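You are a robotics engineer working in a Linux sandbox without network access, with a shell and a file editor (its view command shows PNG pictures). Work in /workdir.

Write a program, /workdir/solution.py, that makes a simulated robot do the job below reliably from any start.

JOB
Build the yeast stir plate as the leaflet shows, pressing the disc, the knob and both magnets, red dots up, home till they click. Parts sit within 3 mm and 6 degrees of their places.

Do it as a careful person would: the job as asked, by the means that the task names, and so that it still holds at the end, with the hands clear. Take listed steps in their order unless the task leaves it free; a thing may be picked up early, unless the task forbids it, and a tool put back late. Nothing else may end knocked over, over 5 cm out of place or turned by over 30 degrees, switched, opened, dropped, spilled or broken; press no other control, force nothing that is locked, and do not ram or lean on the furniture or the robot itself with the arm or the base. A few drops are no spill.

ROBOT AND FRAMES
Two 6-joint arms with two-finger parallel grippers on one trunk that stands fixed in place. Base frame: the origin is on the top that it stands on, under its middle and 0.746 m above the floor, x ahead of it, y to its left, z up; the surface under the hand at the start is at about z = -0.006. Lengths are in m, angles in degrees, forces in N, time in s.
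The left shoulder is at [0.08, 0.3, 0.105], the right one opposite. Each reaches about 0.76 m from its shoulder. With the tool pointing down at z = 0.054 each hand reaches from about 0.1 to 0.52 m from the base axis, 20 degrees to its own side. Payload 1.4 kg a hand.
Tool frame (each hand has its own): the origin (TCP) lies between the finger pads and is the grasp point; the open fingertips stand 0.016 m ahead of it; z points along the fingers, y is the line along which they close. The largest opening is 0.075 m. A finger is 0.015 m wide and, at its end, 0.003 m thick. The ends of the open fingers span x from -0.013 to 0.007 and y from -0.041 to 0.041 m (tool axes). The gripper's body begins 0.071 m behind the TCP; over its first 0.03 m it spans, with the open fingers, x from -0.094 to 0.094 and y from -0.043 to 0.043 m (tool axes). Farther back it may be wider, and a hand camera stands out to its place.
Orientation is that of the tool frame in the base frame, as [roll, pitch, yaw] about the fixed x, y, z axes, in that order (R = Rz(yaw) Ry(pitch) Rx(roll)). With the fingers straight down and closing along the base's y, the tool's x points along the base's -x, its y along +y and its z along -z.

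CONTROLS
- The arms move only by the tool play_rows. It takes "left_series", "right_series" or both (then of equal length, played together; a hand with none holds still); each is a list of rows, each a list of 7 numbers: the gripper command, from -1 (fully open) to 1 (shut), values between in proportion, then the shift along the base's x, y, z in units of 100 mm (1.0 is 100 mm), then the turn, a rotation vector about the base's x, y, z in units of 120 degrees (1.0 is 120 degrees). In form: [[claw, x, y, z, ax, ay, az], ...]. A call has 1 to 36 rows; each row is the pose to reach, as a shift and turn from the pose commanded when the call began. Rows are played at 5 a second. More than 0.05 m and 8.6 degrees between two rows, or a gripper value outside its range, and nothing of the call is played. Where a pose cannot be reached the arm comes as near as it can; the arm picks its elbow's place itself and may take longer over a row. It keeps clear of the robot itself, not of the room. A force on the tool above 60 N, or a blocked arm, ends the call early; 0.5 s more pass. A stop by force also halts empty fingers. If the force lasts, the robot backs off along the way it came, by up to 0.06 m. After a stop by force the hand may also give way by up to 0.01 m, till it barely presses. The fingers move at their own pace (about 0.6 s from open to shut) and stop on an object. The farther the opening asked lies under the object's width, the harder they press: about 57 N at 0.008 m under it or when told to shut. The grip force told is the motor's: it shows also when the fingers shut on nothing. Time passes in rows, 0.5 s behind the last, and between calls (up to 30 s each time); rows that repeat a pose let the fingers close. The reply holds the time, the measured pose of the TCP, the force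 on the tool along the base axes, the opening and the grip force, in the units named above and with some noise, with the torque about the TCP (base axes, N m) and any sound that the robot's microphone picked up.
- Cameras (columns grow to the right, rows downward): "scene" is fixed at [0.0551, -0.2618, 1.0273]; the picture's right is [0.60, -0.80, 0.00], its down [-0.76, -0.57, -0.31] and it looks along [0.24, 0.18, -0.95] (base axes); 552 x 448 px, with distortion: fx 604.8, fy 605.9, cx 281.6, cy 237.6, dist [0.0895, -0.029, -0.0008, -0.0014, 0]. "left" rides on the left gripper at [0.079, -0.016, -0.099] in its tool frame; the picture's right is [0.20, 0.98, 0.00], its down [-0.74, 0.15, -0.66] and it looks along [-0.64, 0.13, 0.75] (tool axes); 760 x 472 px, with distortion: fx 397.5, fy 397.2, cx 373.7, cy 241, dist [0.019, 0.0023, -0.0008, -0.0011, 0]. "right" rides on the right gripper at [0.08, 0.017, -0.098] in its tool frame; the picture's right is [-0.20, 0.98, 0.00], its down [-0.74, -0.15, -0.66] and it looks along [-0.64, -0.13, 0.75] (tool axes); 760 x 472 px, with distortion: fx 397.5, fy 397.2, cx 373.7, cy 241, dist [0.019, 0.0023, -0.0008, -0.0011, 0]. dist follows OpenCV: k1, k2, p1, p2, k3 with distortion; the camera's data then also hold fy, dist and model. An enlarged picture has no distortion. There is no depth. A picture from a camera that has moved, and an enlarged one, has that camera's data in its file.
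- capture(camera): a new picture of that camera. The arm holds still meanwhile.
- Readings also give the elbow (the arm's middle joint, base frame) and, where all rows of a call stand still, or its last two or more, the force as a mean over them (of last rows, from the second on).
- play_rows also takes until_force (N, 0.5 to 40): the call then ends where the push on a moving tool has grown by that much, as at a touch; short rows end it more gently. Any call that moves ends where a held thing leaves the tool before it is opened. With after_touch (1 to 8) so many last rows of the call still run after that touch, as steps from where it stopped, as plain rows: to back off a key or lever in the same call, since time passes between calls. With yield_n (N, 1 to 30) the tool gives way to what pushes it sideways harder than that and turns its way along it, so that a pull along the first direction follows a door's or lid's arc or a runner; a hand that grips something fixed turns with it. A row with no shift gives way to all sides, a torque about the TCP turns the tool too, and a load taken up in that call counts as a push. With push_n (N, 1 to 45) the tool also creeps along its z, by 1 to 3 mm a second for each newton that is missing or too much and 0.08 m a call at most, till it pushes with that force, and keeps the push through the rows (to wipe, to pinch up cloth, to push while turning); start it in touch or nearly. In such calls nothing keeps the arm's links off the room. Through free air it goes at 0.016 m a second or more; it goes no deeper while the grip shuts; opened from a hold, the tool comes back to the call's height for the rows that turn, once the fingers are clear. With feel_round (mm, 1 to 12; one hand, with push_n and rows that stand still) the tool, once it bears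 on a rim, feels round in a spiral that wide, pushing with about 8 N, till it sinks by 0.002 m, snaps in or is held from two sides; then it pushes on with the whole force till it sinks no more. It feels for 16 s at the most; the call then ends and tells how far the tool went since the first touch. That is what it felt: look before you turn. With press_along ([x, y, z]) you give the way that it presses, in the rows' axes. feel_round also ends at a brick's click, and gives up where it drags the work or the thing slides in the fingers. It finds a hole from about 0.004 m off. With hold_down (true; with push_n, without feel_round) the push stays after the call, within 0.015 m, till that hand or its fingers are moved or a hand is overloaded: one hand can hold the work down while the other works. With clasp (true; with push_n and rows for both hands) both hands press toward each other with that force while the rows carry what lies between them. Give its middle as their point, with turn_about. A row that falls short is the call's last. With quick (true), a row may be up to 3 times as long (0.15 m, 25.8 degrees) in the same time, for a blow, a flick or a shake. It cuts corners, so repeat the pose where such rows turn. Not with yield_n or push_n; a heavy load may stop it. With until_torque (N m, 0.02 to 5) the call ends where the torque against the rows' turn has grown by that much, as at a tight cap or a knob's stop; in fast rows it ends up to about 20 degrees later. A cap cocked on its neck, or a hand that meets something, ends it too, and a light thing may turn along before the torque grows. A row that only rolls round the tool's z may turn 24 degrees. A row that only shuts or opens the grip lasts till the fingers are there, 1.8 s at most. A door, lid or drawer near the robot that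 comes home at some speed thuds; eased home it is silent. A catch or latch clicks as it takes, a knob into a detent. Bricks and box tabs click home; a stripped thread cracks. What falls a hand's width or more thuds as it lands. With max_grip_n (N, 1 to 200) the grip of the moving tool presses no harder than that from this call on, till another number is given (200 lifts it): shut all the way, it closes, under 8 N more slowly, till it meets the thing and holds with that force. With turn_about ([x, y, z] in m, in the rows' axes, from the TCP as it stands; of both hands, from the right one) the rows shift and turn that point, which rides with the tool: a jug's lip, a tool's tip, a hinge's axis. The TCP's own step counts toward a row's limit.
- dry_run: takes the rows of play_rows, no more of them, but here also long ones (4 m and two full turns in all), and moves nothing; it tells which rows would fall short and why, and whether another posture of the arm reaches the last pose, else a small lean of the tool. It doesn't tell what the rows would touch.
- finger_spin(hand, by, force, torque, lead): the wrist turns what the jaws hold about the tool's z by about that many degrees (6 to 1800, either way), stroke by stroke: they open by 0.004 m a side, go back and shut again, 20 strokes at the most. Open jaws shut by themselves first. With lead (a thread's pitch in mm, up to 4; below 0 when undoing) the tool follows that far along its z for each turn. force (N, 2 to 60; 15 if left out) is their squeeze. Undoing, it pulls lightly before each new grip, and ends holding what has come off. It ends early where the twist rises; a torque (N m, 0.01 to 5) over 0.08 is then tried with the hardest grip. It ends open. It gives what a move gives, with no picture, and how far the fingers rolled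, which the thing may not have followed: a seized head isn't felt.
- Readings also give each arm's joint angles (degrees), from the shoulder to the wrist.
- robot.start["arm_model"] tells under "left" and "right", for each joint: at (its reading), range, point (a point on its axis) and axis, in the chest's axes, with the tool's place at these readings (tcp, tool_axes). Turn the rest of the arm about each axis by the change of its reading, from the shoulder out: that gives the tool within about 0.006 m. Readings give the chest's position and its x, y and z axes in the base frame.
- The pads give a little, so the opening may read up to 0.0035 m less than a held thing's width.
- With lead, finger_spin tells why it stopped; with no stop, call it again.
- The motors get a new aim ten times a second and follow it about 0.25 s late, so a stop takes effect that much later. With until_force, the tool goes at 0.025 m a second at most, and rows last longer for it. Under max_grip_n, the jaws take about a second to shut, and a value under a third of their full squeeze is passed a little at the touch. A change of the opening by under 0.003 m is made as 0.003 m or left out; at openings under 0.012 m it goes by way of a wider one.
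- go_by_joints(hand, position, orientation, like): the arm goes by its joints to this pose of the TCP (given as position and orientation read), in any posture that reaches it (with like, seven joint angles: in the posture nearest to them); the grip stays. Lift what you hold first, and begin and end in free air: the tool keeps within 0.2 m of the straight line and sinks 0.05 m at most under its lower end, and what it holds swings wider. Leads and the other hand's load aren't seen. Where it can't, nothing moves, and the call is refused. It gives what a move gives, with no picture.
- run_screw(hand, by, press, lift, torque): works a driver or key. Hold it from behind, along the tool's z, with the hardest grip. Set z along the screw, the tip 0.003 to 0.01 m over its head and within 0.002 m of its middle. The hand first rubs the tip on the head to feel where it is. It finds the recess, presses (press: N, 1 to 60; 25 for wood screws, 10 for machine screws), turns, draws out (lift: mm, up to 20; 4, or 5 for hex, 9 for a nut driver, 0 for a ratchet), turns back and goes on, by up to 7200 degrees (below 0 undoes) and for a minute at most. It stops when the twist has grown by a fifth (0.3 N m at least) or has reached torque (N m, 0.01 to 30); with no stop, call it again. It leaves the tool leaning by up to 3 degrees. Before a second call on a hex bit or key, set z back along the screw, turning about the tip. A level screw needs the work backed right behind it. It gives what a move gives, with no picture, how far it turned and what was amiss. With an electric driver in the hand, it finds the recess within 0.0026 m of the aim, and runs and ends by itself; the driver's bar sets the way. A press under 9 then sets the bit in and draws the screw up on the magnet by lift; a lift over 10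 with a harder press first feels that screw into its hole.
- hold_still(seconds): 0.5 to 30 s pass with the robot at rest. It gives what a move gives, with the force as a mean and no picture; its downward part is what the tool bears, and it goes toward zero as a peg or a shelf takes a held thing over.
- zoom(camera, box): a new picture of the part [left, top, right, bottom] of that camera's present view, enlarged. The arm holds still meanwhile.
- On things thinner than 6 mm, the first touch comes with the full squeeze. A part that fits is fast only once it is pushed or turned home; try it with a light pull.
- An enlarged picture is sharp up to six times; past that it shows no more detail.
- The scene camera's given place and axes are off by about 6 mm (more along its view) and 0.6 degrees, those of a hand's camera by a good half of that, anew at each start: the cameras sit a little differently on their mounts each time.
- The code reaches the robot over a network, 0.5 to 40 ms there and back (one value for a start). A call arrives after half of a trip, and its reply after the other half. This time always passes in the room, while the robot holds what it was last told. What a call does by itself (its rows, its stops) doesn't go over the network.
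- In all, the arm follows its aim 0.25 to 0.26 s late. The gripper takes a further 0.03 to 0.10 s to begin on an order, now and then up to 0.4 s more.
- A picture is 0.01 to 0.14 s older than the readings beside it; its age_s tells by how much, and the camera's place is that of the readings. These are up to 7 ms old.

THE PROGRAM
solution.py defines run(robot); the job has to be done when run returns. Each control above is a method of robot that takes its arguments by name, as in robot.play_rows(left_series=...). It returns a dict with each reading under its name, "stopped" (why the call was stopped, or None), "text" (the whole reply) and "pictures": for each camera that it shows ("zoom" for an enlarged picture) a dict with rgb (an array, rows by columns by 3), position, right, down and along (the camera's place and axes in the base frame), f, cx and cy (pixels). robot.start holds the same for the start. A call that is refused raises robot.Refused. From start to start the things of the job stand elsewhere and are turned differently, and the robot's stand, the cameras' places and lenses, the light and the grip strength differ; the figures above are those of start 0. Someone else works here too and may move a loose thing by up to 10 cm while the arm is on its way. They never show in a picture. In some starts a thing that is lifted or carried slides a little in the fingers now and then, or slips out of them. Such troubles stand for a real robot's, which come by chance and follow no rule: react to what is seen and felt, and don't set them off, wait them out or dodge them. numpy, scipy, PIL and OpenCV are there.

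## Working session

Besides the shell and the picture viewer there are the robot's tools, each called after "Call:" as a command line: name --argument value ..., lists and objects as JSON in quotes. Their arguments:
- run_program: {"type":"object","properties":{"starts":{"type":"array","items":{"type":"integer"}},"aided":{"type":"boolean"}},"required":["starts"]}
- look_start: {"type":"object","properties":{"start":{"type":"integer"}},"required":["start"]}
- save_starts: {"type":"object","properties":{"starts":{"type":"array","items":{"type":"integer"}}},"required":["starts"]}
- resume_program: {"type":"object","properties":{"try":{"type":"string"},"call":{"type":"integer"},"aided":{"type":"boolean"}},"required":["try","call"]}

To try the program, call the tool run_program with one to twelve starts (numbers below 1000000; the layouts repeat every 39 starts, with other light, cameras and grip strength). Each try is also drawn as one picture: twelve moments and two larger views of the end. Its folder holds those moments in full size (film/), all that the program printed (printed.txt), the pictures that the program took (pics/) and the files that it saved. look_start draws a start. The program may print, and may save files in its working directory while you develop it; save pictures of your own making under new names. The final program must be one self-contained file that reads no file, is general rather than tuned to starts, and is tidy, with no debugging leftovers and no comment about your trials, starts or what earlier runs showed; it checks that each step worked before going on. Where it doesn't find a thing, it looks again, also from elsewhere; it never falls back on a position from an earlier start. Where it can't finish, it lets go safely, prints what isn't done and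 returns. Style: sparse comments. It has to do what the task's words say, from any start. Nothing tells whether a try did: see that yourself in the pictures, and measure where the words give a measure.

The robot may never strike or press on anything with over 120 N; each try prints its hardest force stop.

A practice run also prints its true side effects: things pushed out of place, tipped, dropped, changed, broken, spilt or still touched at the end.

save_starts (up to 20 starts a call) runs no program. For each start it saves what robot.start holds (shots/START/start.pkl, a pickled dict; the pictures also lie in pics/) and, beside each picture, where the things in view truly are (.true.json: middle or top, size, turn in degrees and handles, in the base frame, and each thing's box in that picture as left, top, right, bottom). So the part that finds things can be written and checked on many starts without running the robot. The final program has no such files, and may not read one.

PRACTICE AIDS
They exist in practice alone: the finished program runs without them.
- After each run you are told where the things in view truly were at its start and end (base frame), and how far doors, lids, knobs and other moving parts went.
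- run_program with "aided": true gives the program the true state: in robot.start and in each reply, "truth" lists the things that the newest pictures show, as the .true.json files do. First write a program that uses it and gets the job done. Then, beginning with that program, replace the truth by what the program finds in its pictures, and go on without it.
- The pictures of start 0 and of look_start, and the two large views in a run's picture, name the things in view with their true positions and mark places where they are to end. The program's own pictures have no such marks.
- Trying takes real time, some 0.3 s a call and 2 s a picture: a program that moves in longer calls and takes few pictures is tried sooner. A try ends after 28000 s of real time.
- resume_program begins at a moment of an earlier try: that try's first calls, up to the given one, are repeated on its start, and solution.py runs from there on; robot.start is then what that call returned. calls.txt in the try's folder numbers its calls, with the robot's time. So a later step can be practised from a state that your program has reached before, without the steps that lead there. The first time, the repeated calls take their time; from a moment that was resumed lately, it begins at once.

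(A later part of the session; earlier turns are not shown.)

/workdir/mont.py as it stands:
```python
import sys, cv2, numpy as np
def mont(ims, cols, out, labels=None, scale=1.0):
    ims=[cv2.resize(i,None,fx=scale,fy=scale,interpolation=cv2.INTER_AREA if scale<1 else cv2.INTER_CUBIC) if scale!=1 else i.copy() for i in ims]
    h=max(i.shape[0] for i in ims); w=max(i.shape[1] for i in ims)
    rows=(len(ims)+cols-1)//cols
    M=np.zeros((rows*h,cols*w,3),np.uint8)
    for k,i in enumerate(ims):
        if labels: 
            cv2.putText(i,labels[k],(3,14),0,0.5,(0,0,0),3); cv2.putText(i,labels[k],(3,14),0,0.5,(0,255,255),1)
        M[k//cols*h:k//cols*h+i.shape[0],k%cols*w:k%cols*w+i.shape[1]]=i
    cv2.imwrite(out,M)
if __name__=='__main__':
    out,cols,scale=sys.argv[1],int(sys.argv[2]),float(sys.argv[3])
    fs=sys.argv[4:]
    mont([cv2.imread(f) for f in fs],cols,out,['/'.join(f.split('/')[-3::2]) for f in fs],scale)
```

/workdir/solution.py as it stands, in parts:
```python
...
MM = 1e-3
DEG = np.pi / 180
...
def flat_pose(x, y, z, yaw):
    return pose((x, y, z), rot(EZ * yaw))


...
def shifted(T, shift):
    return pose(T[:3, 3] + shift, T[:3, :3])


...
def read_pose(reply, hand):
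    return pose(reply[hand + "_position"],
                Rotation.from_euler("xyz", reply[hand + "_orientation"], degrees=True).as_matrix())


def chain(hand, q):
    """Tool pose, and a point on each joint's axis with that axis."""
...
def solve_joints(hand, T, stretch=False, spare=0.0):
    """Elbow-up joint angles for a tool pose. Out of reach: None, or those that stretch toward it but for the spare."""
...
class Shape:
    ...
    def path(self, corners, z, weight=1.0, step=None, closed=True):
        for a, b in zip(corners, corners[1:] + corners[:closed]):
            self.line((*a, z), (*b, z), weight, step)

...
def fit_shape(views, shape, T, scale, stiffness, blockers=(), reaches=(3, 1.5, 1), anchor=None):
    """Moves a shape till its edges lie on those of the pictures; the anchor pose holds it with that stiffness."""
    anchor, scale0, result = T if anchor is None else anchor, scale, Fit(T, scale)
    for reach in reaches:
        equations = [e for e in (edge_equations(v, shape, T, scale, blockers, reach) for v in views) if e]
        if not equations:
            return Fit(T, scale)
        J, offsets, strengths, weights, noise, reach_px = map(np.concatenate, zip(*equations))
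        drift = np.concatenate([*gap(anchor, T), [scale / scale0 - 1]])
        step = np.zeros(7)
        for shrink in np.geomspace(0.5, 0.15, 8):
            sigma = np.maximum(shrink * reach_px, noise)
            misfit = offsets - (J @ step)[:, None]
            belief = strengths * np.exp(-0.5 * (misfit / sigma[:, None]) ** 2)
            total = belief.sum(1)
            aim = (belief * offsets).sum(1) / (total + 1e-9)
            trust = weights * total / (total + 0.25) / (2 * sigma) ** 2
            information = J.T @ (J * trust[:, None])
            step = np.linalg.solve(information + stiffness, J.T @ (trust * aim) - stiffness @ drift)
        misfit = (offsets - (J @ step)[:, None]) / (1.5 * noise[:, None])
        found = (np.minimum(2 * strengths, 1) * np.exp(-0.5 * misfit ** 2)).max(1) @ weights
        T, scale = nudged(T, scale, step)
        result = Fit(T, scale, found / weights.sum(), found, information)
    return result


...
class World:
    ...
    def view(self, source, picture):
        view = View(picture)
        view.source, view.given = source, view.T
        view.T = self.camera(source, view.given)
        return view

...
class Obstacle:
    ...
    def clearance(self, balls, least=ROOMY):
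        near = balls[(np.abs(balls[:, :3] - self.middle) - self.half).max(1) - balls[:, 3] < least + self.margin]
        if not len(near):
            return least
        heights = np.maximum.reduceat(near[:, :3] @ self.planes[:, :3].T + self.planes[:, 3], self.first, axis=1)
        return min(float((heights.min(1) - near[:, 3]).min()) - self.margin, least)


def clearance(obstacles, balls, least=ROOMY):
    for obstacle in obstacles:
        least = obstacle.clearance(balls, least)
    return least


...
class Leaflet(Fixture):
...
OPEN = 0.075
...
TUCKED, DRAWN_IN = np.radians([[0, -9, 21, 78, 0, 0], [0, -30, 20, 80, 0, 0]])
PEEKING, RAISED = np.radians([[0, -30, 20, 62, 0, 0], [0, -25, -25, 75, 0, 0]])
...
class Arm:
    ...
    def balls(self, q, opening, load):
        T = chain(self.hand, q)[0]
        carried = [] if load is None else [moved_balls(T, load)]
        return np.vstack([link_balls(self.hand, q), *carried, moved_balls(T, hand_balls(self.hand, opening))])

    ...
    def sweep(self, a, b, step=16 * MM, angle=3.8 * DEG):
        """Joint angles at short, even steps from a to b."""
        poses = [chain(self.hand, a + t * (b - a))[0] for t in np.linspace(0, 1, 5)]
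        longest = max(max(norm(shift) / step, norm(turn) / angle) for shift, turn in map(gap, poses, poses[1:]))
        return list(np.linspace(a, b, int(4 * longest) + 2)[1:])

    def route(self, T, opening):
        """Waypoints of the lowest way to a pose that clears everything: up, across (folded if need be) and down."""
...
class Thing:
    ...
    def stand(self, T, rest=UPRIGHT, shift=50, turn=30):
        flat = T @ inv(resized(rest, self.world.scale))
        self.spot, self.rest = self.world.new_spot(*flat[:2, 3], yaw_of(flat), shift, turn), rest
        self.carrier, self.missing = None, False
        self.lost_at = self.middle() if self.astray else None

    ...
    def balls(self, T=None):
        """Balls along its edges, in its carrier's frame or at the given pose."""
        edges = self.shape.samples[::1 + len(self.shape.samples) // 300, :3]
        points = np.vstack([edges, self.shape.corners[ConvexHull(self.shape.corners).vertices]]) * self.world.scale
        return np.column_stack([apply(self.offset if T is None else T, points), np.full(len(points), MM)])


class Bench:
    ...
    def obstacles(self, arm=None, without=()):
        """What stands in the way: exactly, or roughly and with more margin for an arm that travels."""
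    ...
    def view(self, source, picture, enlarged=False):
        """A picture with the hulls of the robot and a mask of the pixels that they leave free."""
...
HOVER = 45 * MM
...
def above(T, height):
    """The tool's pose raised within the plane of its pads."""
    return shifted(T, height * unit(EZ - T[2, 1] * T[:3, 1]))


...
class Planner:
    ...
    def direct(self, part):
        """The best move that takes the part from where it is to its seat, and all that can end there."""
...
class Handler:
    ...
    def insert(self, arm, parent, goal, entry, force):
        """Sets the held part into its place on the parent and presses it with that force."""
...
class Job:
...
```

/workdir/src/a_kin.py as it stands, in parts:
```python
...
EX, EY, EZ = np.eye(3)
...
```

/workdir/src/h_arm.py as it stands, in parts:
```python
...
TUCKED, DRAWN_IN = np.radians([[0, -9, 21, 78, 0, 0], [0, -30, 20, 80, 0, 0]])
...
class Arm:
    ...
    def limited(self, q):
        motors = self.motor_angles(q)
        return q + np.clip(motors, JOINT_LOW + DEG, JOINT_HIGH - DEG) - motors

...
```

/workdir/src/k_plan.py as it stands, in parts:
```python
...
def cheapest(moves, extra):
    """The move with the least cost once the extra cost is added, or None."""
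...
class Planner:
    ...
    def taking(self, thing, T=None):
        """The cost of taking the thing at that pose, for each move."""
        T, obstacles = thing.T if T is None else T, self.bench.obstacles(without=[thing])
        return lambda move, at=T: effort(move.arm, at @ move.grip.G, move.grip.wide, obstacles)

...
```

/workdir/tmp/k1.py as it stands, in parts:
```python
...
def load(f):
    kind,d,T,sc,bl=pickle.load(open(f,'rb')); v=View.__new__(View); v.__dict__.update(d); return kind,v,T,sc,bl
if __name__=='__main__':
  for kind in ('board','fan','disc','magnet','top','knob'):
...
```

View /workdir/tmp/m.jpg

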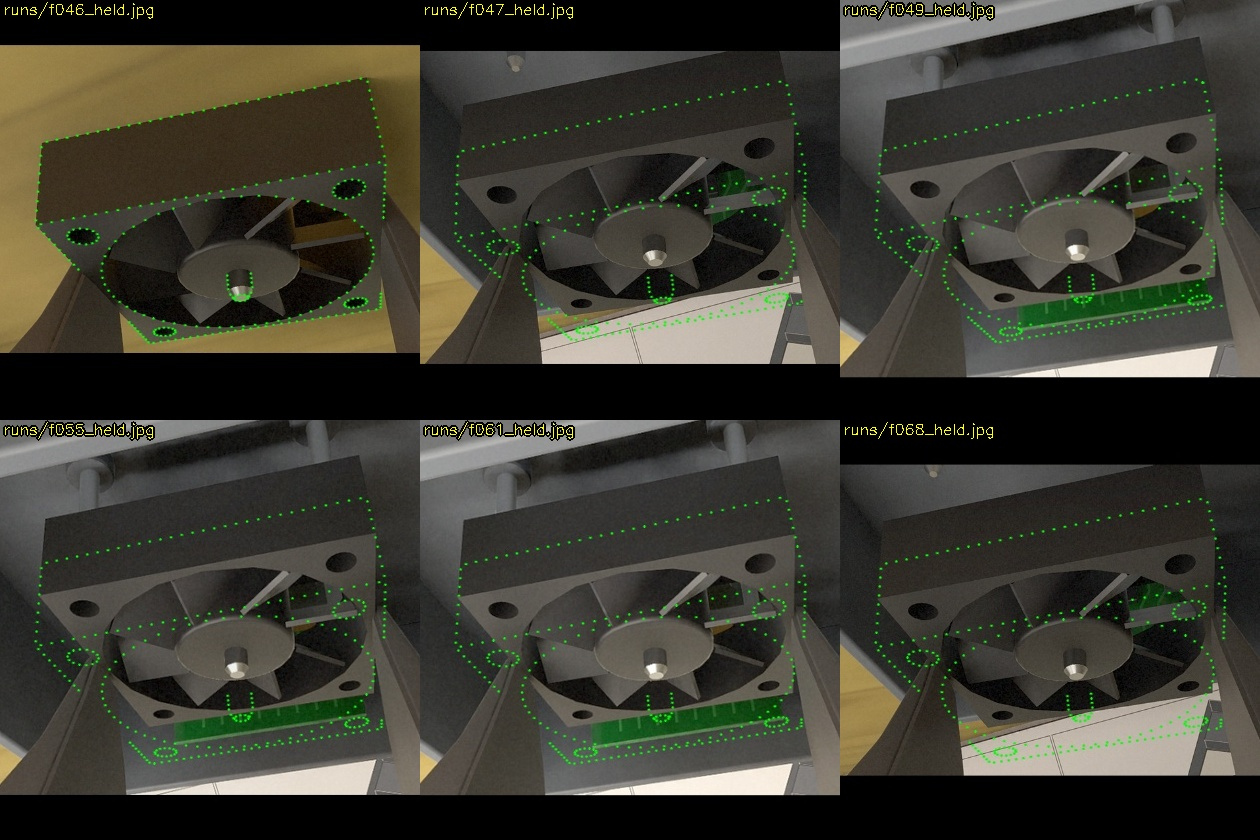

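```bash
cd /workdir && cat > tmp/hs.py <<'E'
import glob,re
import numpy as np
R={}
for f in sorted(glob.glob('runs/0[45]*/out.txt')):
    for l in open(f):
        m=re.search(r'held (f\d+) (\w+) ([\d.]+) n(\d+) \[(.*?)\] \[(.*?)\]',l)
        if m: R.setdefault(m.group(2),[]).append((float(m.group(3)),f[5:-8],m.group(1),np.array(m.group(5).split(),float),np.array(m.group(6).split(),float)))
for k,r in R.items():
    s=np.array([x[0] for x in r]); print(k,len(r),np.percentile(s,[0,1,5,50]).round(2))
    seen=set()
    for x in r:
        if (x[0]<0.62 or abs(x[3][2])>2.8 or abs(x[4][1])>4) and x[1] not in seen: seen.add(x[1]); print('    ',*x)
E
python tmp/hs.py | cut -c1-130; cat py.sh; ls shots | tr '\n' ' '
```

```text
board 587 [0.26 0.58 0.63 0.89]
     0.55 043_start121 f045 [0.01 0.   0.03] [-0.04  0.07 -0.15]
fan 467 [0.17 0.27 0.86 0.93]
     0.94 040_start89 f108 [-0.17  0.02 -4.22] [-0.   -2.98  0.2 ]
     0.95 044_start133 f062 [-0.15 -0.61 -3.91] [-0.44 -0.75  0.43]
     0.95 051_start205 f065 [ 0.5  -0.1  -3.07] [ 0.27 -2.13  0.12]
     0.27 052_start178 f047 [-0.1   0.1  -1.79] [-0.23  3.9   1.06]
     0.95 052_start219 f047 [-0.27  0.15 -3.34] [-0.22 -2.39  0.1 ]
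disc 422 [0.49 0.91 0.95 0.98]
     0.49 052_start215 f067 [ 1.24  1.17 -0.01] [ 0.02 -0.63  0.55]
magnet 1494 [0.   0.66 0.74 0.95]
     0.0 041_start117 f100 [0. 0. 0.] [0. 0. 0.]
     0.59 041_start96 f133 [-0.1   0.    0.47] [ 0.    0.29 -0.46]
     0.5 044_start128 f116 [-1.25 -0.37 -1.55] [-0.02 -0.06  0.14]
     0.0 050_start195 f086 [ 0.  0. -0.] [ 0. -0. -0.]
     0.59 051_start213 f121 [ 0.   -0.    0.03] [ 0.    0.08 -0.01]
top 465 [0.23 0.7  0.81 0.87]
     0.31 043_start91 f162 [-0.03 -1.35 -0.61] [ 0.52 -0.84 -1.45]
     0.7 045_start167 f165 [-0.21  0.19 -2.93] [0.01 0.27 3.41]
     0.23 046_start169 f164 [ 0.02 -0.64 -1.17] [-0.75  0.93 -1.84]
     0.8 049_start174 f141 [ 0.49 -0.24 -6.19] [ 0.1  -0.74 -3.8 ]
knob 403 [0.3  0.85 0.89 0.93]
     0.3 045_start162 f211 [-0.42  0.59 -0.38] [-0.24  0.09 -0.02]
     0.45 051_start279 f176 [-0.31  0.36 -0.26] [-0.21  0.07  0.01]
case 32 [0.7  0.71 0.73 0.77]
#!/bin/bash
cd /workdir; export OMP_NUM_THREADS=1 OPENBLAS_NUM_THREADS=1; PYTHONPATH=/workdir:$PYTHONPATH python "$@"
0 1 10 103 11 12 13 14 142 15 16 17 18 19 2 20 21 22 23 24 25 26 3 39 4 40 41 42 43 44 45 46 47 48 49 5 50 51 52 53 54 55 56 57 58 59 6 60 61 62 63 64 65 7 8 9 
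```

```bash
cd /workdir && cat > tmp/rt.py <<'E'
import pickle,sys
sys.path.insert(0,'/workdir')
import solution as S
from solution import *
S.dbg=lambda *a:None
class R:
    start=pickle.load(open('/workdir/shots/61/start.pkl','rb'))
    class Refused(Exception): pass
def mk():
    job=Job(R()); b=job.bench
    v=b.view("scene",R.start["pictures"]["scene"])
    b.leaflet=Leaflet(b.world,v,0.51,-0.09,-0.66,0.4)
    for t,(x,y,a) in ((b.case,(342,-150,-52)),(b.top,(436,-399,-178)),(b.fan,(290,181,-154)),(b.block,(197,-10,-52)),(b.disc,(301,29,0)),(b.knob,(201,-286,0))):
        t.stand(flat_pose(x*MM,y*MM,0,a*DEG))
    return job,b
def put(b,arm,q):
    T=chain(arm.hand,q)[0]
    b.reply={**b.reply,arm.hand+"_position":T[:3,3],arm.hand+"_orientation":Rotation.from_matrix(T[:3,:3]).as_euler("xyz",degrees=True)}
    arm.aim=arm.read
if __name__=="__main__":
    job,b=mk(); L,Rr=b.arms
    put(b,L,RAISED+[-60*DEG,0,0,0,0,0])
    park=TUCKED+[-40*DEG,0,0,0,0,0]
    put(b,Rr,park)
    move,_=job.plan.direct(b.fan)
    print(move.arm.hand,move.cost)
    T=above(b.fan.T@move.grip.G,HOVER)
    def show(w):
        obs=b.obstacles(Rr)
        print(np.array(w)/DEG)
        steps=[q for a,c in zip(w,w[1:]) for q in Rr.sweep(a,c)]
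        print(np.array([[o.clearance(Rr.balls(q,OPEN,None)[3:])/MM for o in obs] for q in steps]).min(0))
    show(Rr.route(T,OPEN))
    for d in ((0,0,0),(3,3,-3),(5,0,0),(0,5,0),(-5,0,0)):
        put(b,Rr,solve_joints("right",shifted(T,np.array(d)*MM)))
        try: show(Rr.route(chain("right",park)[0],OPEN))
        except Setback as e: print(d,e)
E
./py.sh tmp/rt.py
```

```text
left 1.5846545314788818Traceback (most recent call last):
  File "/workdir/tmp/rt.py", line 33, in <module>
    show(Rr.route(T,OPEN))
         ~~~~~~~~^^^^^^^^
  File "/workdir/solution.py", line 1173, in route
    raise Setback("no free way for the arm")
solution.Setback: no free way for the arm
```

```bash
cd /workdir && sed -i 's/    move,_=job.plan.direct(b.fan)/    _,e=job.plan.direct(b.fan); move=cheapest([m for m in e if m.arm is Rr],job.plan.taking(b.fan))/' tmp/rt.py && ./py.sh tmp/rt.py; python mont.py tmp/m.jpg 4 0.8 runs/052_start215/f067* runs/041_start117/f100* runs/044_start128/f116* runs/050_start195/f086* runs/043_start91/f162* runs/046_start169/f164* runs/045_start162/f211* runs/051_start279/f176*
```

```text
right 2.256812057495117Traceback (most recent call last):
  File "/workdir/tmp/rt.py", line 33, in <module>
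    show(Rr.route(T,OPEN))
         ~~~~~~~~^^^^^^^^
  File "/workdir/solution.py", line 1173, in route
    raise Setback("no free way for the arm")
solution.Setback: no free way for the arm
```

View /workdir/tmp/m.jpg

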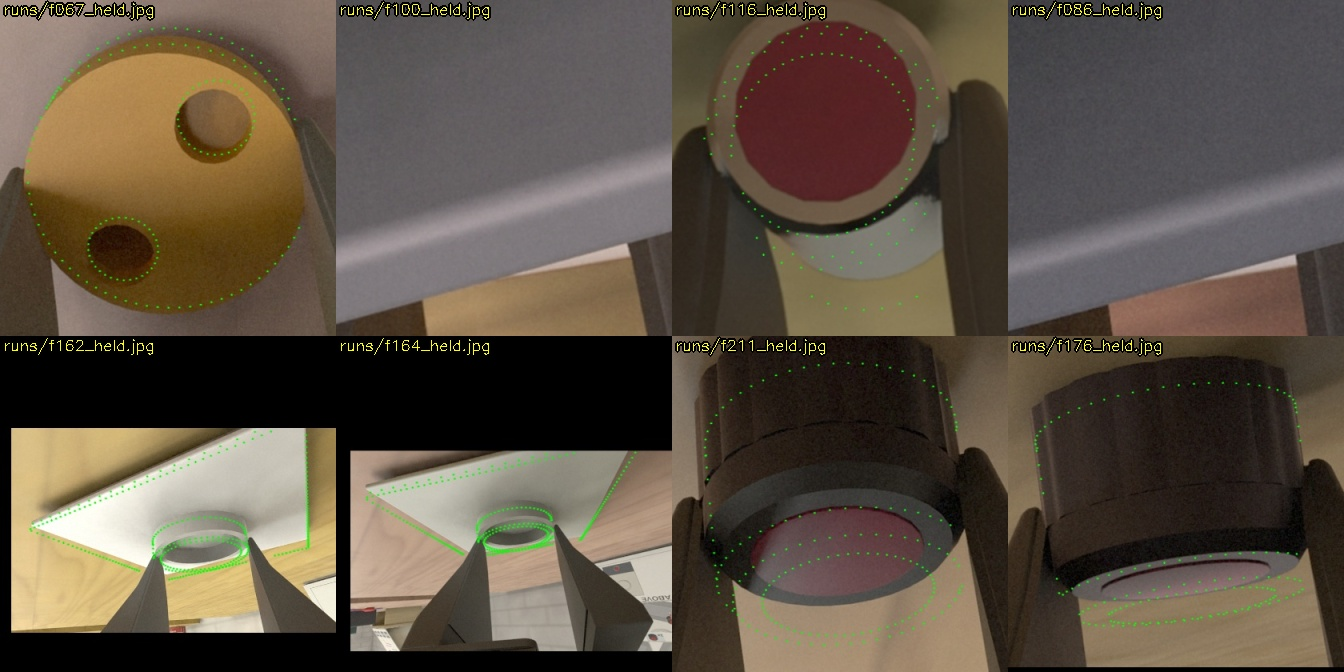

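```bash
cd /workdir && cat > tmp/rt2.py <<'E'
from rt import *
job,b=mk(); L,Rr=b.arms
put(b,L,RAISED+[-60*DEG,0,0,0,0,0])
park=TUCKED+[-40*DEG,0,0,0,0,0]
put(b,Rr,park)
_,e=job.plan.direct(b.fan); move=cheapest([m for m in e if m.arm is Rr],job.plan.taking(b.fan))
T=above(b.fan.T@move.grip.G,HOVER)
obs=b.obstacles(Rr)
def cl(q): return np.array([o.clearance(Rr.balls(q,OPEN,None)[3:])/MM for o in obs]).round().astype(int)
for k in range(9):
    q=Rr.limited(solve_joints("right",shifted(T,0.02*k*EZ),True,min(k,3)*2.5*MM))
    print(k,(q/DEG).round(),cl(q))
a=solve_joints("right",T)
for fold in (TUCKED,DRAWN_IN):
  for s in np.linspace(0,1,6):
    q=a+s*(fold-a)*[0,1,1,1,1,0]; print('fold',s.round(1),(q/DEG).round(),cl(q))
  for s in np.linspace(0,1,6):
    p=q+s*(park-q); print('swing',s.round(1),(p/DEG).round(),cl(p))
E
PYTHONPATH=tmp ./py.sh tmp/rt2.py
```

```text
Traceback (most recent call last):
  File "/workdir/tmp/rt2.py", line 1, in <module>
    from rt import *
  File "/workdir/tmp/rt.py", line 3, in <module>
    import solution as S
  File "/workdir/solution.py", line 9, in <module>
    import cv2
ModuleNotFoundError: No module named 'cv2'
```

```bash
cd /workdir && ./py.sh tmp/rt2.py; sed -n 45,56p src/g_leaflet.py
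```

```text
0 [ 67.  55. -53.  69.  15.  38.] [30 30 30 30 30 30 30 10 30 30 29 30 30 30 30 30 30 30 30 30 30 30 30]
1 [ 67.  59. -65.  77.  15.  38.] [30 30 30 30 30 30 30 10 30 30 30 30 30 30 30 30 30 30 30 30 30 30 20]
2 [ 67.  55. -60.  76.  15.  38.] [30 30 30 30 30 30 30 19 30 30 30 30 30 30 30 30 30 30 30 30 30 30  1]
3 [ 67.  51. -57.  77.  15.  38.] [ 30  30  30  30  30  30  27  29  30  30  30  30  30  30  30  30  30  30  30  30  30  30 -11]
4 [ 67.  50. -57.  78.  15.  38.] [ 30  30  30  30  30  30  25  30  30  30  30  30  30  30  30  30  30  30  30  30  30  30 -26]
5 [ 67.  48. -57.  80.  15.  38.] [ 30  30  30  30  30  29  26  30  30  30  30  30  30  30  30  30  30  30  30  30  30  30 -31]
6 [ 67.  46. -57.  82.  15.  38.] [ 30  30  30  30  30  26  27  30  30  30  30  30  30  30  30  30  30  30  30  30  30  30 -32]
7 [ 67.  44. -57.  84.  15.  38.] [ 30  30  30  30  30  23  30  30  30  30  30  30  30  30  30  30  30  30  30  30  30  30 -32]
8 [ 67.  43. -57.  85.  15.  38.] [ 30  30  30  30  30  20  30  30  30  30  30  30  30  30  30  30  30  30  30  30  30  30 -32]
fold 0.0 [ 67.  55. -53.  69.  15.  38.] [30 30 30 30 30 30 30 10 30 30 29 30 30 30 30 30 30 30 30 30 30 30 30]
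fold 0.2 [ 67.  43. -38.  70.  12.  38.] [30 30 30 30 30 20 26 30 30 30 30 30 30 30 30 30 30 30 30 30 30 30 -4]
fold 0.4 [ 67.  30. -23.  72.   9.  38.] [30 30 30 30 30 30 30 30 30 30 30 30 30 30 30 30 30 30 30 30 30 30  0]
fold 0.6 [67. 17. -8. 74.  6. 38.] [30 13 30 30 30 30 30 30 30 30 30 30 30 30 30 30 30 30 30 30 30 30 23]
fold 0.8 [67.  4.  6. 76.  3. 38.] [30 19 30 30 30 30 30 30 30 30 30 30 30 30 30 30 30 30 30 30 30 30 30]
fold 1.0 [67. -9. 21. 78.  0. 38.] [30 30 30 30 30 30 30 30 30 30 30 30 30 30 30 30 30 30 30 30 30 30 30]
swing 0.0 [67. -9. 21. 78.  0. 38.] [30 30 30 30 30 30 30 30 30 30 30 30 30 30 30 30 30 30 30 30 30 30 30]
swing 0.2 [45. -9. 21. 78.  0. 30.] [30 30 30 30 30 30 30 30 30 30 30 30 30 30 30 30 30 30 30 30 30 30 30]
swing 0.4 [24. -9. 21. 78.  0. 23.] [30 30 30 30 30 30 30 30 30 30 30 30 30 30 30 30 30 30 30 30 30 30 30]
swing 0.6 [ 3. -9. 21. 78.  0. 15.] [30 30 30 30 30 30 30 30 30 30 30 30 30 30 30 30 30 30 30 30 30 30 30]
swing 0.8 [-19.  -9.  21.  78.   0.   8.] [30 30 30 30 30 30 30 30 30 30 30 30 30 30 30 30 30 30 30 30 30 30 30]
swing 1.0 [-40.  -9.  21.  78.   0.   0.] [30 30 30 30 30 30 30 30 30 30 30 30 30 30 30 30 30 30 30 30 30 30 30]
fold 0.0 [ 67.  55. -53.  69.  15.  38.] [30 30 30 30 30 30 30 10 30 30 29 30 30 30 30 30 30 30 30 30 30 30 30]
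fold 0.2 [ 67.  38. -38.  71.  12.  38.] [ 30  30  30  30  30  22  27  30  30  30  30  30  30  30  30  30  30  30  30  30  30  30 -17]
fold 0.4 [ 67.  21. -24.  73.   9.  38.] [ 30  30  30  30  30  30  30  30  30  30  30  30  30  30  30  30  30  30  30  30  30  30 -11]
fold 0.6 [67.  4. -9. 75.  6. 38.] [30  9 30 30 30 30 30 30 30 30 30 30 30 30 30 30 30 30 30 30 30 30 21]
fold 0.8 [ 67. -13.   5.  78.   3.  38.] [30 30 30 30 30 30 30 30 30 30 30 30 30 30 30 30 30 30 30 30 30 30 30]
fold 1.0 [ 67. -30.  20.  80.   0.  38.] [30 30 30 30 30 30 30 30 30 30 30 30 30 30 30 30 30 30 30 30 30 30 30]
swing 0.0 [ 67. -30.  20.  80.   0.  38.] [30 30 30 30 30 30 30 30 30 30 30 30 30 30 30 30 30 30 30 30 30 30 30]
swing 0.2 [ 45. -26.  20.  80.   0.  30.] [30 30 30 30 30 30 30 30 30 30 30 30 30 30 30 30 30 30 30 30 30 30 30]
swing 0.4 [ 24. -22.  20.  79.   0.  23.] [30 30 30 30 30 30 30 30 30 30 30 30 30 30 30 30 30 30 30 30 30 30 30]
swing 0.6 [  3. -17.  21.  79.   0.  15.] [30 30 30 30 30 30 30 30 30 30 30 30 30 30 30 30 30 30 30 30 30 30 30]
swing 0.8 [-19. -13.  21.  78.   0.   8.] [30 30 30 30 30 30 30 30 30 30 30 30 30 30 30 30 30 30 30 30 30 30 30]
swing 1.0 [-40.  -9.  21.  78.   0.   0.] [30 30 30 30 30 30 30 30 30 30 30 30 30 30 30 30 30 30 30 30 30 30 30]

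    def wall(self):
        return apply(self.T, box_corners(-0.9, 0.9, self.width * LEAFLET_DEPTH, 1, -1, 1))


def find_leaflet(view, mask, table):
    """Middle of the lower edge (x, y), yaw and width of the leaflet, and how well its print matches."""
    shades = np.pad(LEAFLET_PRINT, ((0, 1), (1, 1)), constant_values=3)
    rows, columns = np.indices(shades.shape).reshape(2, -1)
    used = (rows > 8) | (columns % 21 > 0)
    up, shades = 1 - (rows[used] + 0.5) / 15, shades.ravel()[used]
    face = np.column_stack([(columns[used] - 10.5) / 20, up * LEAFLET_RUN, up * LEAFLET_RISE])
```

```bash
cd /workdir && ls && wc -l src/*.py && cat src/h_arm.py
```

```text
__pycache__
build.sh
dev.py
ds.py
ed.py
exp.sh
m.sh
mont.py
o.sh
pics
py.sh
r.sh
runs
s.sh
shots
solution.py
src
start0
t.sh
tmp
tr.py
   156 src/a_kin.py
    43 src/b_cam.py
   285 src/c_shapes.py
   157 src/d_fit.py
   138 src/e_world.py
   116 src/f_room.py
    84 src/g_leaflet.py
   243 src/h_arm.py
   216 src/i_spot.py
   408 src/j_bench.py
   359 src/k_plan.py
   162 src/l_look.py
   251 src/m_handle.py
   159 src/n_job.py
    88 src/x_dev.py
  2865 total


# -------------------------------------------------------------------- arms

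OPEN = 0.075
PAD = np.array([0.5, 0, 11.4]) * MM
TUCKED, DRAWN_IN = np.radians([[0, -9, 21, 78, 0, 0], [0, -30, 20, 80, 0, 0]])
PEEKING, RAISED = np.radians([[0, -30, 20, 62, 0, 0], [0, -25, -25, 75, 0, 0]])


class Setback(Exception):
    """A step did not go as planned."""


class Replan(Setback):
    """Things stand otherwise than the plan took them to."""


class Arm:
    """One arm. Poses are true ones, as the cameras measure them, unless they are called aims."""

    def __init__(self, bench, hand):
        self.bench, self.world, self.hand = bench, bench.world, hand
        self.aim, self.opening = self.read, OPEN
        self.load, self.grip, self.misses = None, None, 0
        self.barred, self.berth = [], ARM_BASE[hand]

    @property
    def other(self):
        return next(arm for arm in self.bench.arms if arm is not self)

    @property
    def read(self):
        return read_pose(self.bench.reply, self.hand)

    @property
    def joints(self):
        return self.world.true_joints(self.hand, self.read)

    @property
    def T(self):
        return chain(self.hand, self.joints)[0]

    @property
    def force(self):
        return np.array(self.bench.reply[self.hand + "_force"])

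    @property
    def width(self):
        return self.bench.reply[self.hand + "_grip_width"]

    @property
    def stretch(self):
        """How far out the hand is, against a middling reach; the arm is the softer for it."""
        return max(norm((self.T[:3, 3] - ARM_BASE[self.hand])[:2]) / 0.34, 1)

    @property
    def strain(self):
        return norm(gap(self.aim, self.read)[0])

    def grips(self, width):
        return max(width - 5 * MM, 0.2 * MM) < self.width < width + 3 * MM

    def check_load(self):
        if not self.grips(self.grip.width):
            raise Setback(f"the {self.load.kind} has slipped")

    def motor_angles(self, q):
        return q - self.world.joint_error(self.hand, q - self.world.joint_error(self.hand, q))

    def limited(self, q):
        motors = self.motor_angles(q)
        return q + np.clip(motors, JOINT_LOW + DEG, JOINT_HIGH - DEG) - motors

    def aim_for(self, T):
        return chain(self.hand, self.motor_angles(solve_joints(self.hand, T, stretch=True)))[0]

    def play(self, aims, **options):
        """Plays a row for each aim, and more where they lie far apart; returns why it stopped early, if it did."""
        claw = float(np.clip(1 - 2 * self.opening / OPEN, -1, 1))
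        aims = [T for a, b in zip([self.aim] + aims, aims) for T in stepped(a, b, 47 * MM, 8.2 * DEG)]
        for first in range(0, len(aims), 36):
            batch, strain = aims[first:first + 36], self.strain
            rows = [[claw, *(shift * 10).tolist(), *(turn / (120 * DEG)).tolist()]
                    for shift, turn in (gap(self.aim, aim) for aim in batch)]
            try:
                reply = self.bench.take(self.bench.robot.play_rows(**{self.hand + "_series": rows}, **options))
            except self.bench.robot.Refused as refusal:
                raise Setback(f"a move was refused: {refusal}") from None
            self.aim, bearable = batch[-1], 12 * MM if "would meet" in reply["text"] else strain + 30 * MM
            if "out of reach" in reply["text"]:
                nearest = solve_joints(self.hand, self.aim, stretch=True)
                self.aim = chain(self.hand, nearest)[0]
                if self.strain > bearable:
                    self.barred.append(nearest)
                    self.aim = self.read
                    raise Setback("the arm cannot go that way")
            if reply["stopped"] or "commanded pose is now" in reply["text"]:
                self.aim = self.read
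                return reply["stopped"]
        return None

    def slide(self, aim, step=15 * MM, rest=1, **options):
        return self.play(stepped(self.aim, aim, step, 6 * DEG) + [aim] * rest, **options)

    def rise(self, height, step=15 * MM):
        q = self.limited(solve_joints(self.hand, shifted(self.T, height * EZ), stretch=True))
        self.slide(chain(self.hand, self.motor_angles(q))[0], step)

    def nudge(self, shift, turn=np.zeros(3)):
        if self.slide(pose(self.aim[:3, 3] + shift, rot(turn) @ self.aim[:3, :3]), 2 * MM, rest=0):
            raise Setback("the arm was stopped")

    def settle(self, T, within=0.5 * MM):
        """Goes to a pose close by and nudges the aim till the tool rests there in spite of friction."""
        shift, turn = gap(self.T, T)
        if norm(shift) > 5 * MM or norm(turn) > 2 * DEG:
            self.slide(self.aim_for(shifted(T, MM * EZ)), 8 * MM)
        bearable = self.strain + 10 * MM
        for _ in range(14):
            shift, turn = gap(self.T, T)
            if norm(shift * [1, 1, 0.5]) < within and norm(turn) < 0.7 * DEG or self.strain > bearable:
                break
            self.nudge(0.5 * shift, 0.5 * turn)
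        if norm(shift) > 3 * MM + 2 * within:
            dbg("  unsettled", shift / MM, turn / DEG, gap(self.aim, self.read)[0] / MM, self.force)  #D
            raise Setback("the hand does not get to its place")

    def bear_on(self, force):
        """Winds the soft joints up so that the pads push with that much more force, and in no other direction."""
        T, points, axes = chain(self.hand, self.joints)
        torques = np.cross(axes, apply(T, PAD) - points) @ force
        q = solve_joints(self.hand, self.aim, stretch=True) + torques / JOINT_SPRINGS
        return self.slide(chain(self.hand, np.clip(q, JOINT_LOW + DEG, JOINT_HIGH - DEG))[0], 3 * MM, rest=2)

    def relax(self, sunk=0.0):
        self.slide(shifted(self.read, -sunk * EZ), 8 * MM)

    def set_opening(self, opening, **options):
        rows = 2 + int(abs(opening - self.width) / 0.025)
        self.opening = min(opening, OPEN)
        self.play([self.aim] * rows, **options)

    def balls(self, q, opening, load):
        T = chain(self.hand, q)[0]
        carried = [] if load is None else [moved_balls(T, load)]
        return np.vstack([link_balls(self.hand, q), *carried, moved_balls(T, hand_balls(self.hand, opening))])

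    def room(self, q, opening, obstacles, load=None):
        """Least clearance of the arm, and of the balls of its load, from the obstacles and from itself."""
        balls = self.balls(q, opening, load)
        links, outer = balls[:10], np.vstack([balls[-16:], balls[14:14 + (0 if load is None else len(load))]])
        apart = cdist(outer[:, :3], links[:, :3]) - outer[:, 3:] - links[:, 3]
        return clearance(obstacles, balls[3:], min(float(apart.min()) - 5 * MM, ROOMY))

    def sweep(self, a, b, step=16 * MM, angle=3.8 * DEG):
        """Joint angles at short, even steps from a to b."""
        poses = [chain(self.hand, a + t * (b - a))[0] for t in np.linspace(0, 1, 5)]
        longest = max(max(norm(shift) / step, norm(turn) / angle) for shift, turn in map(gap, poses, poses[1:]))
        return list(np.linspace(a, b, int(4 * longest) + 2)[1:])

    def route(self, T, opening):
        """Waypoints of the lowest way to a pose that clears everything: up, across (folded if need be) and down."""
        obstacles, load = self.bench.obstacles(self), self.load.balls() if self.load else None
        columns = [[self.limited(solve_joints(self.hand, shifted(end, 0.02 * k * EZ), True, min(k, 3) * 2.5 * MM))
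                    for k in range(9)] for end in (self.T, T)]
        bodies = [[self.balls(q, opening, load) for q in column] for column in columns]
        for obstacle in obstacles:  # no more margin than both ends leave
            obstacle.margin += min(0, *(max(map(obstacle.clearance, body)) - 12 * MM for body in bodies))
        rooms = [np.array([self.room(q, opening, obstacles, load) for q in column]) for column in columns]
        wanted = min(8 * MM, *(room.max() - MM for room in rooms))
        levels = sorted(itertools.product(*(np.flatnonzero(room > wanted) for room in rooms)),
                        key=lambda p: sum(p) + 0.1 * max(p))
        ways = [(pair, 0, TUCKED) for pair in levels[:40]]
        ways += [(pair, share, fold) for share, fold in ((0.35, TUCKED), (0.8, TUCKED), (1, DRAWN_IN))
                 for pair in levels[:40:5]]
        ways += [(pair, 1, np.radians([0, *angles, 0, 0]))
                 for angles in itertools.product((-10, -35, 10), (10, -10, -30), (80, 55))
                 for pair in levels[::len(levels) // 3 + 1] + levels[-1:]]
        best = (min(wanted, 0), None)
        for (i, j), share, fold in ways:
            a, b = columns[0][i], columns[1][j]
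            across = [a, *(q + share * (fold - q) * [0, 1, 1, 1, 1, 0] for q in (a, b) if share), b]
            steps, least = [q for leg in zip(across, across[1:]) for q in self.sweep(*leg)], ROOMY
            for q in steps[2::4] + steps[::4] + steps[1::2]:
                least = min(least, self.room(q, opening, obstacles, load))
                if least <= best[0]:
                    break
            else:
                best = least, columns[0][:i:3] + across + columns[1][:j:3][::-1]
                if least > wanted:
                    break
        if best[1] is None:
            raise Setback("no free way for the arm")
        return best[1]

    def follow(self, T, opening):
        waypoints = self.route(T, max(opening, self.width))
        steps = [q for a, b in zip(waypoints, waypoints[1:]) for q in self.sweep(a, b, 32 * MM, 7.5 * DEG) + [b]]
        aims = [chain(self.hand, self.motor_angles(q))[0] for q in steps]
        self.opening = opening
        try:
            stopped = self.play([blend(self.aim, aims[0], 0.5)] + aims)
        except Setback:
            reached = np.linalg.norm(np.array(steps) - self.joints, axis=1).argmin()
            self.play(aims[:reached][::-1])
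            raise
        if stopped:
            raise Setback("the arm was stopped on its way")
        dbg("  arrived", self.hand, gap(self.aim, self.read)[0] / MM, gap(self.aim, self.read)[1] / DEG)  #D
        if self.strain > 25 * MM:
            self.aim = self.read

    def travel(self, T, opening=None):
        """Goes to a pose, once the other arm has made way."""
        q, other = solve_joints(self.hand, T, stretch=True), self.other
        needed = [Obstacle(np.vstack([hull, hull - 0.06 * EZ]), 40 * MM) for hull in arm_hulls(self.hand, q, OPEN)]
        other.park(needed)
        dbg("  between", other.room(other.joints, other.width, needed) / MM + 40, other.joints / DEG)  #D
        if other.room(other.joints, other.width, needed) < -40 * MM:
            self.barred.append(self.motor_angles(q))
            raise Replan("the other arm cannot make way")
        self.follow(T, self.opening if opening is None else min(opening, OPEN))

    def park(self, avoiding=()):
        """Folds the arm over its foot, turned as far aside as there is room."""
        obstacles, outward = self.bench.obstacles(self) + list(avoiding), 1 if self.hand == "left" else -1
        load, now = self.load.balls() if self.load else None, self.joints
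        folds = (TUCKED, (40, 30, 20)), (DRAWN_IN, (*range(40, -71, -10), 60, 80)), (RAISED, range(40, -81, -20))
        folded = [fold + [outward * bearing * DEG, 0, 0, 0, 0, 0] for fold, bearings in folds for bearing in bearings]

        def there(q):
            return np.abs(q - now).max() < 5 * DEG

        def merit(q):
            behind_leaflet = (inv(self.bench.leaflet.T) @ chain(self.hand, q)[0])[1, 3] > 0
            liking = 4 * there(q) - 10 * behind_leaflet - 5 * (q[2] == RAISED[2])
            return min(self.room(q, OPEN, obstacles, load), 15 * MM) + liking * MM

        q = max(folded, key=merit)
        self.berth = chain(self.hand, q)[0][:3, 3]
        if not there(q):
            self.follow(chain(self.hand, q)[0], self.opening)
```

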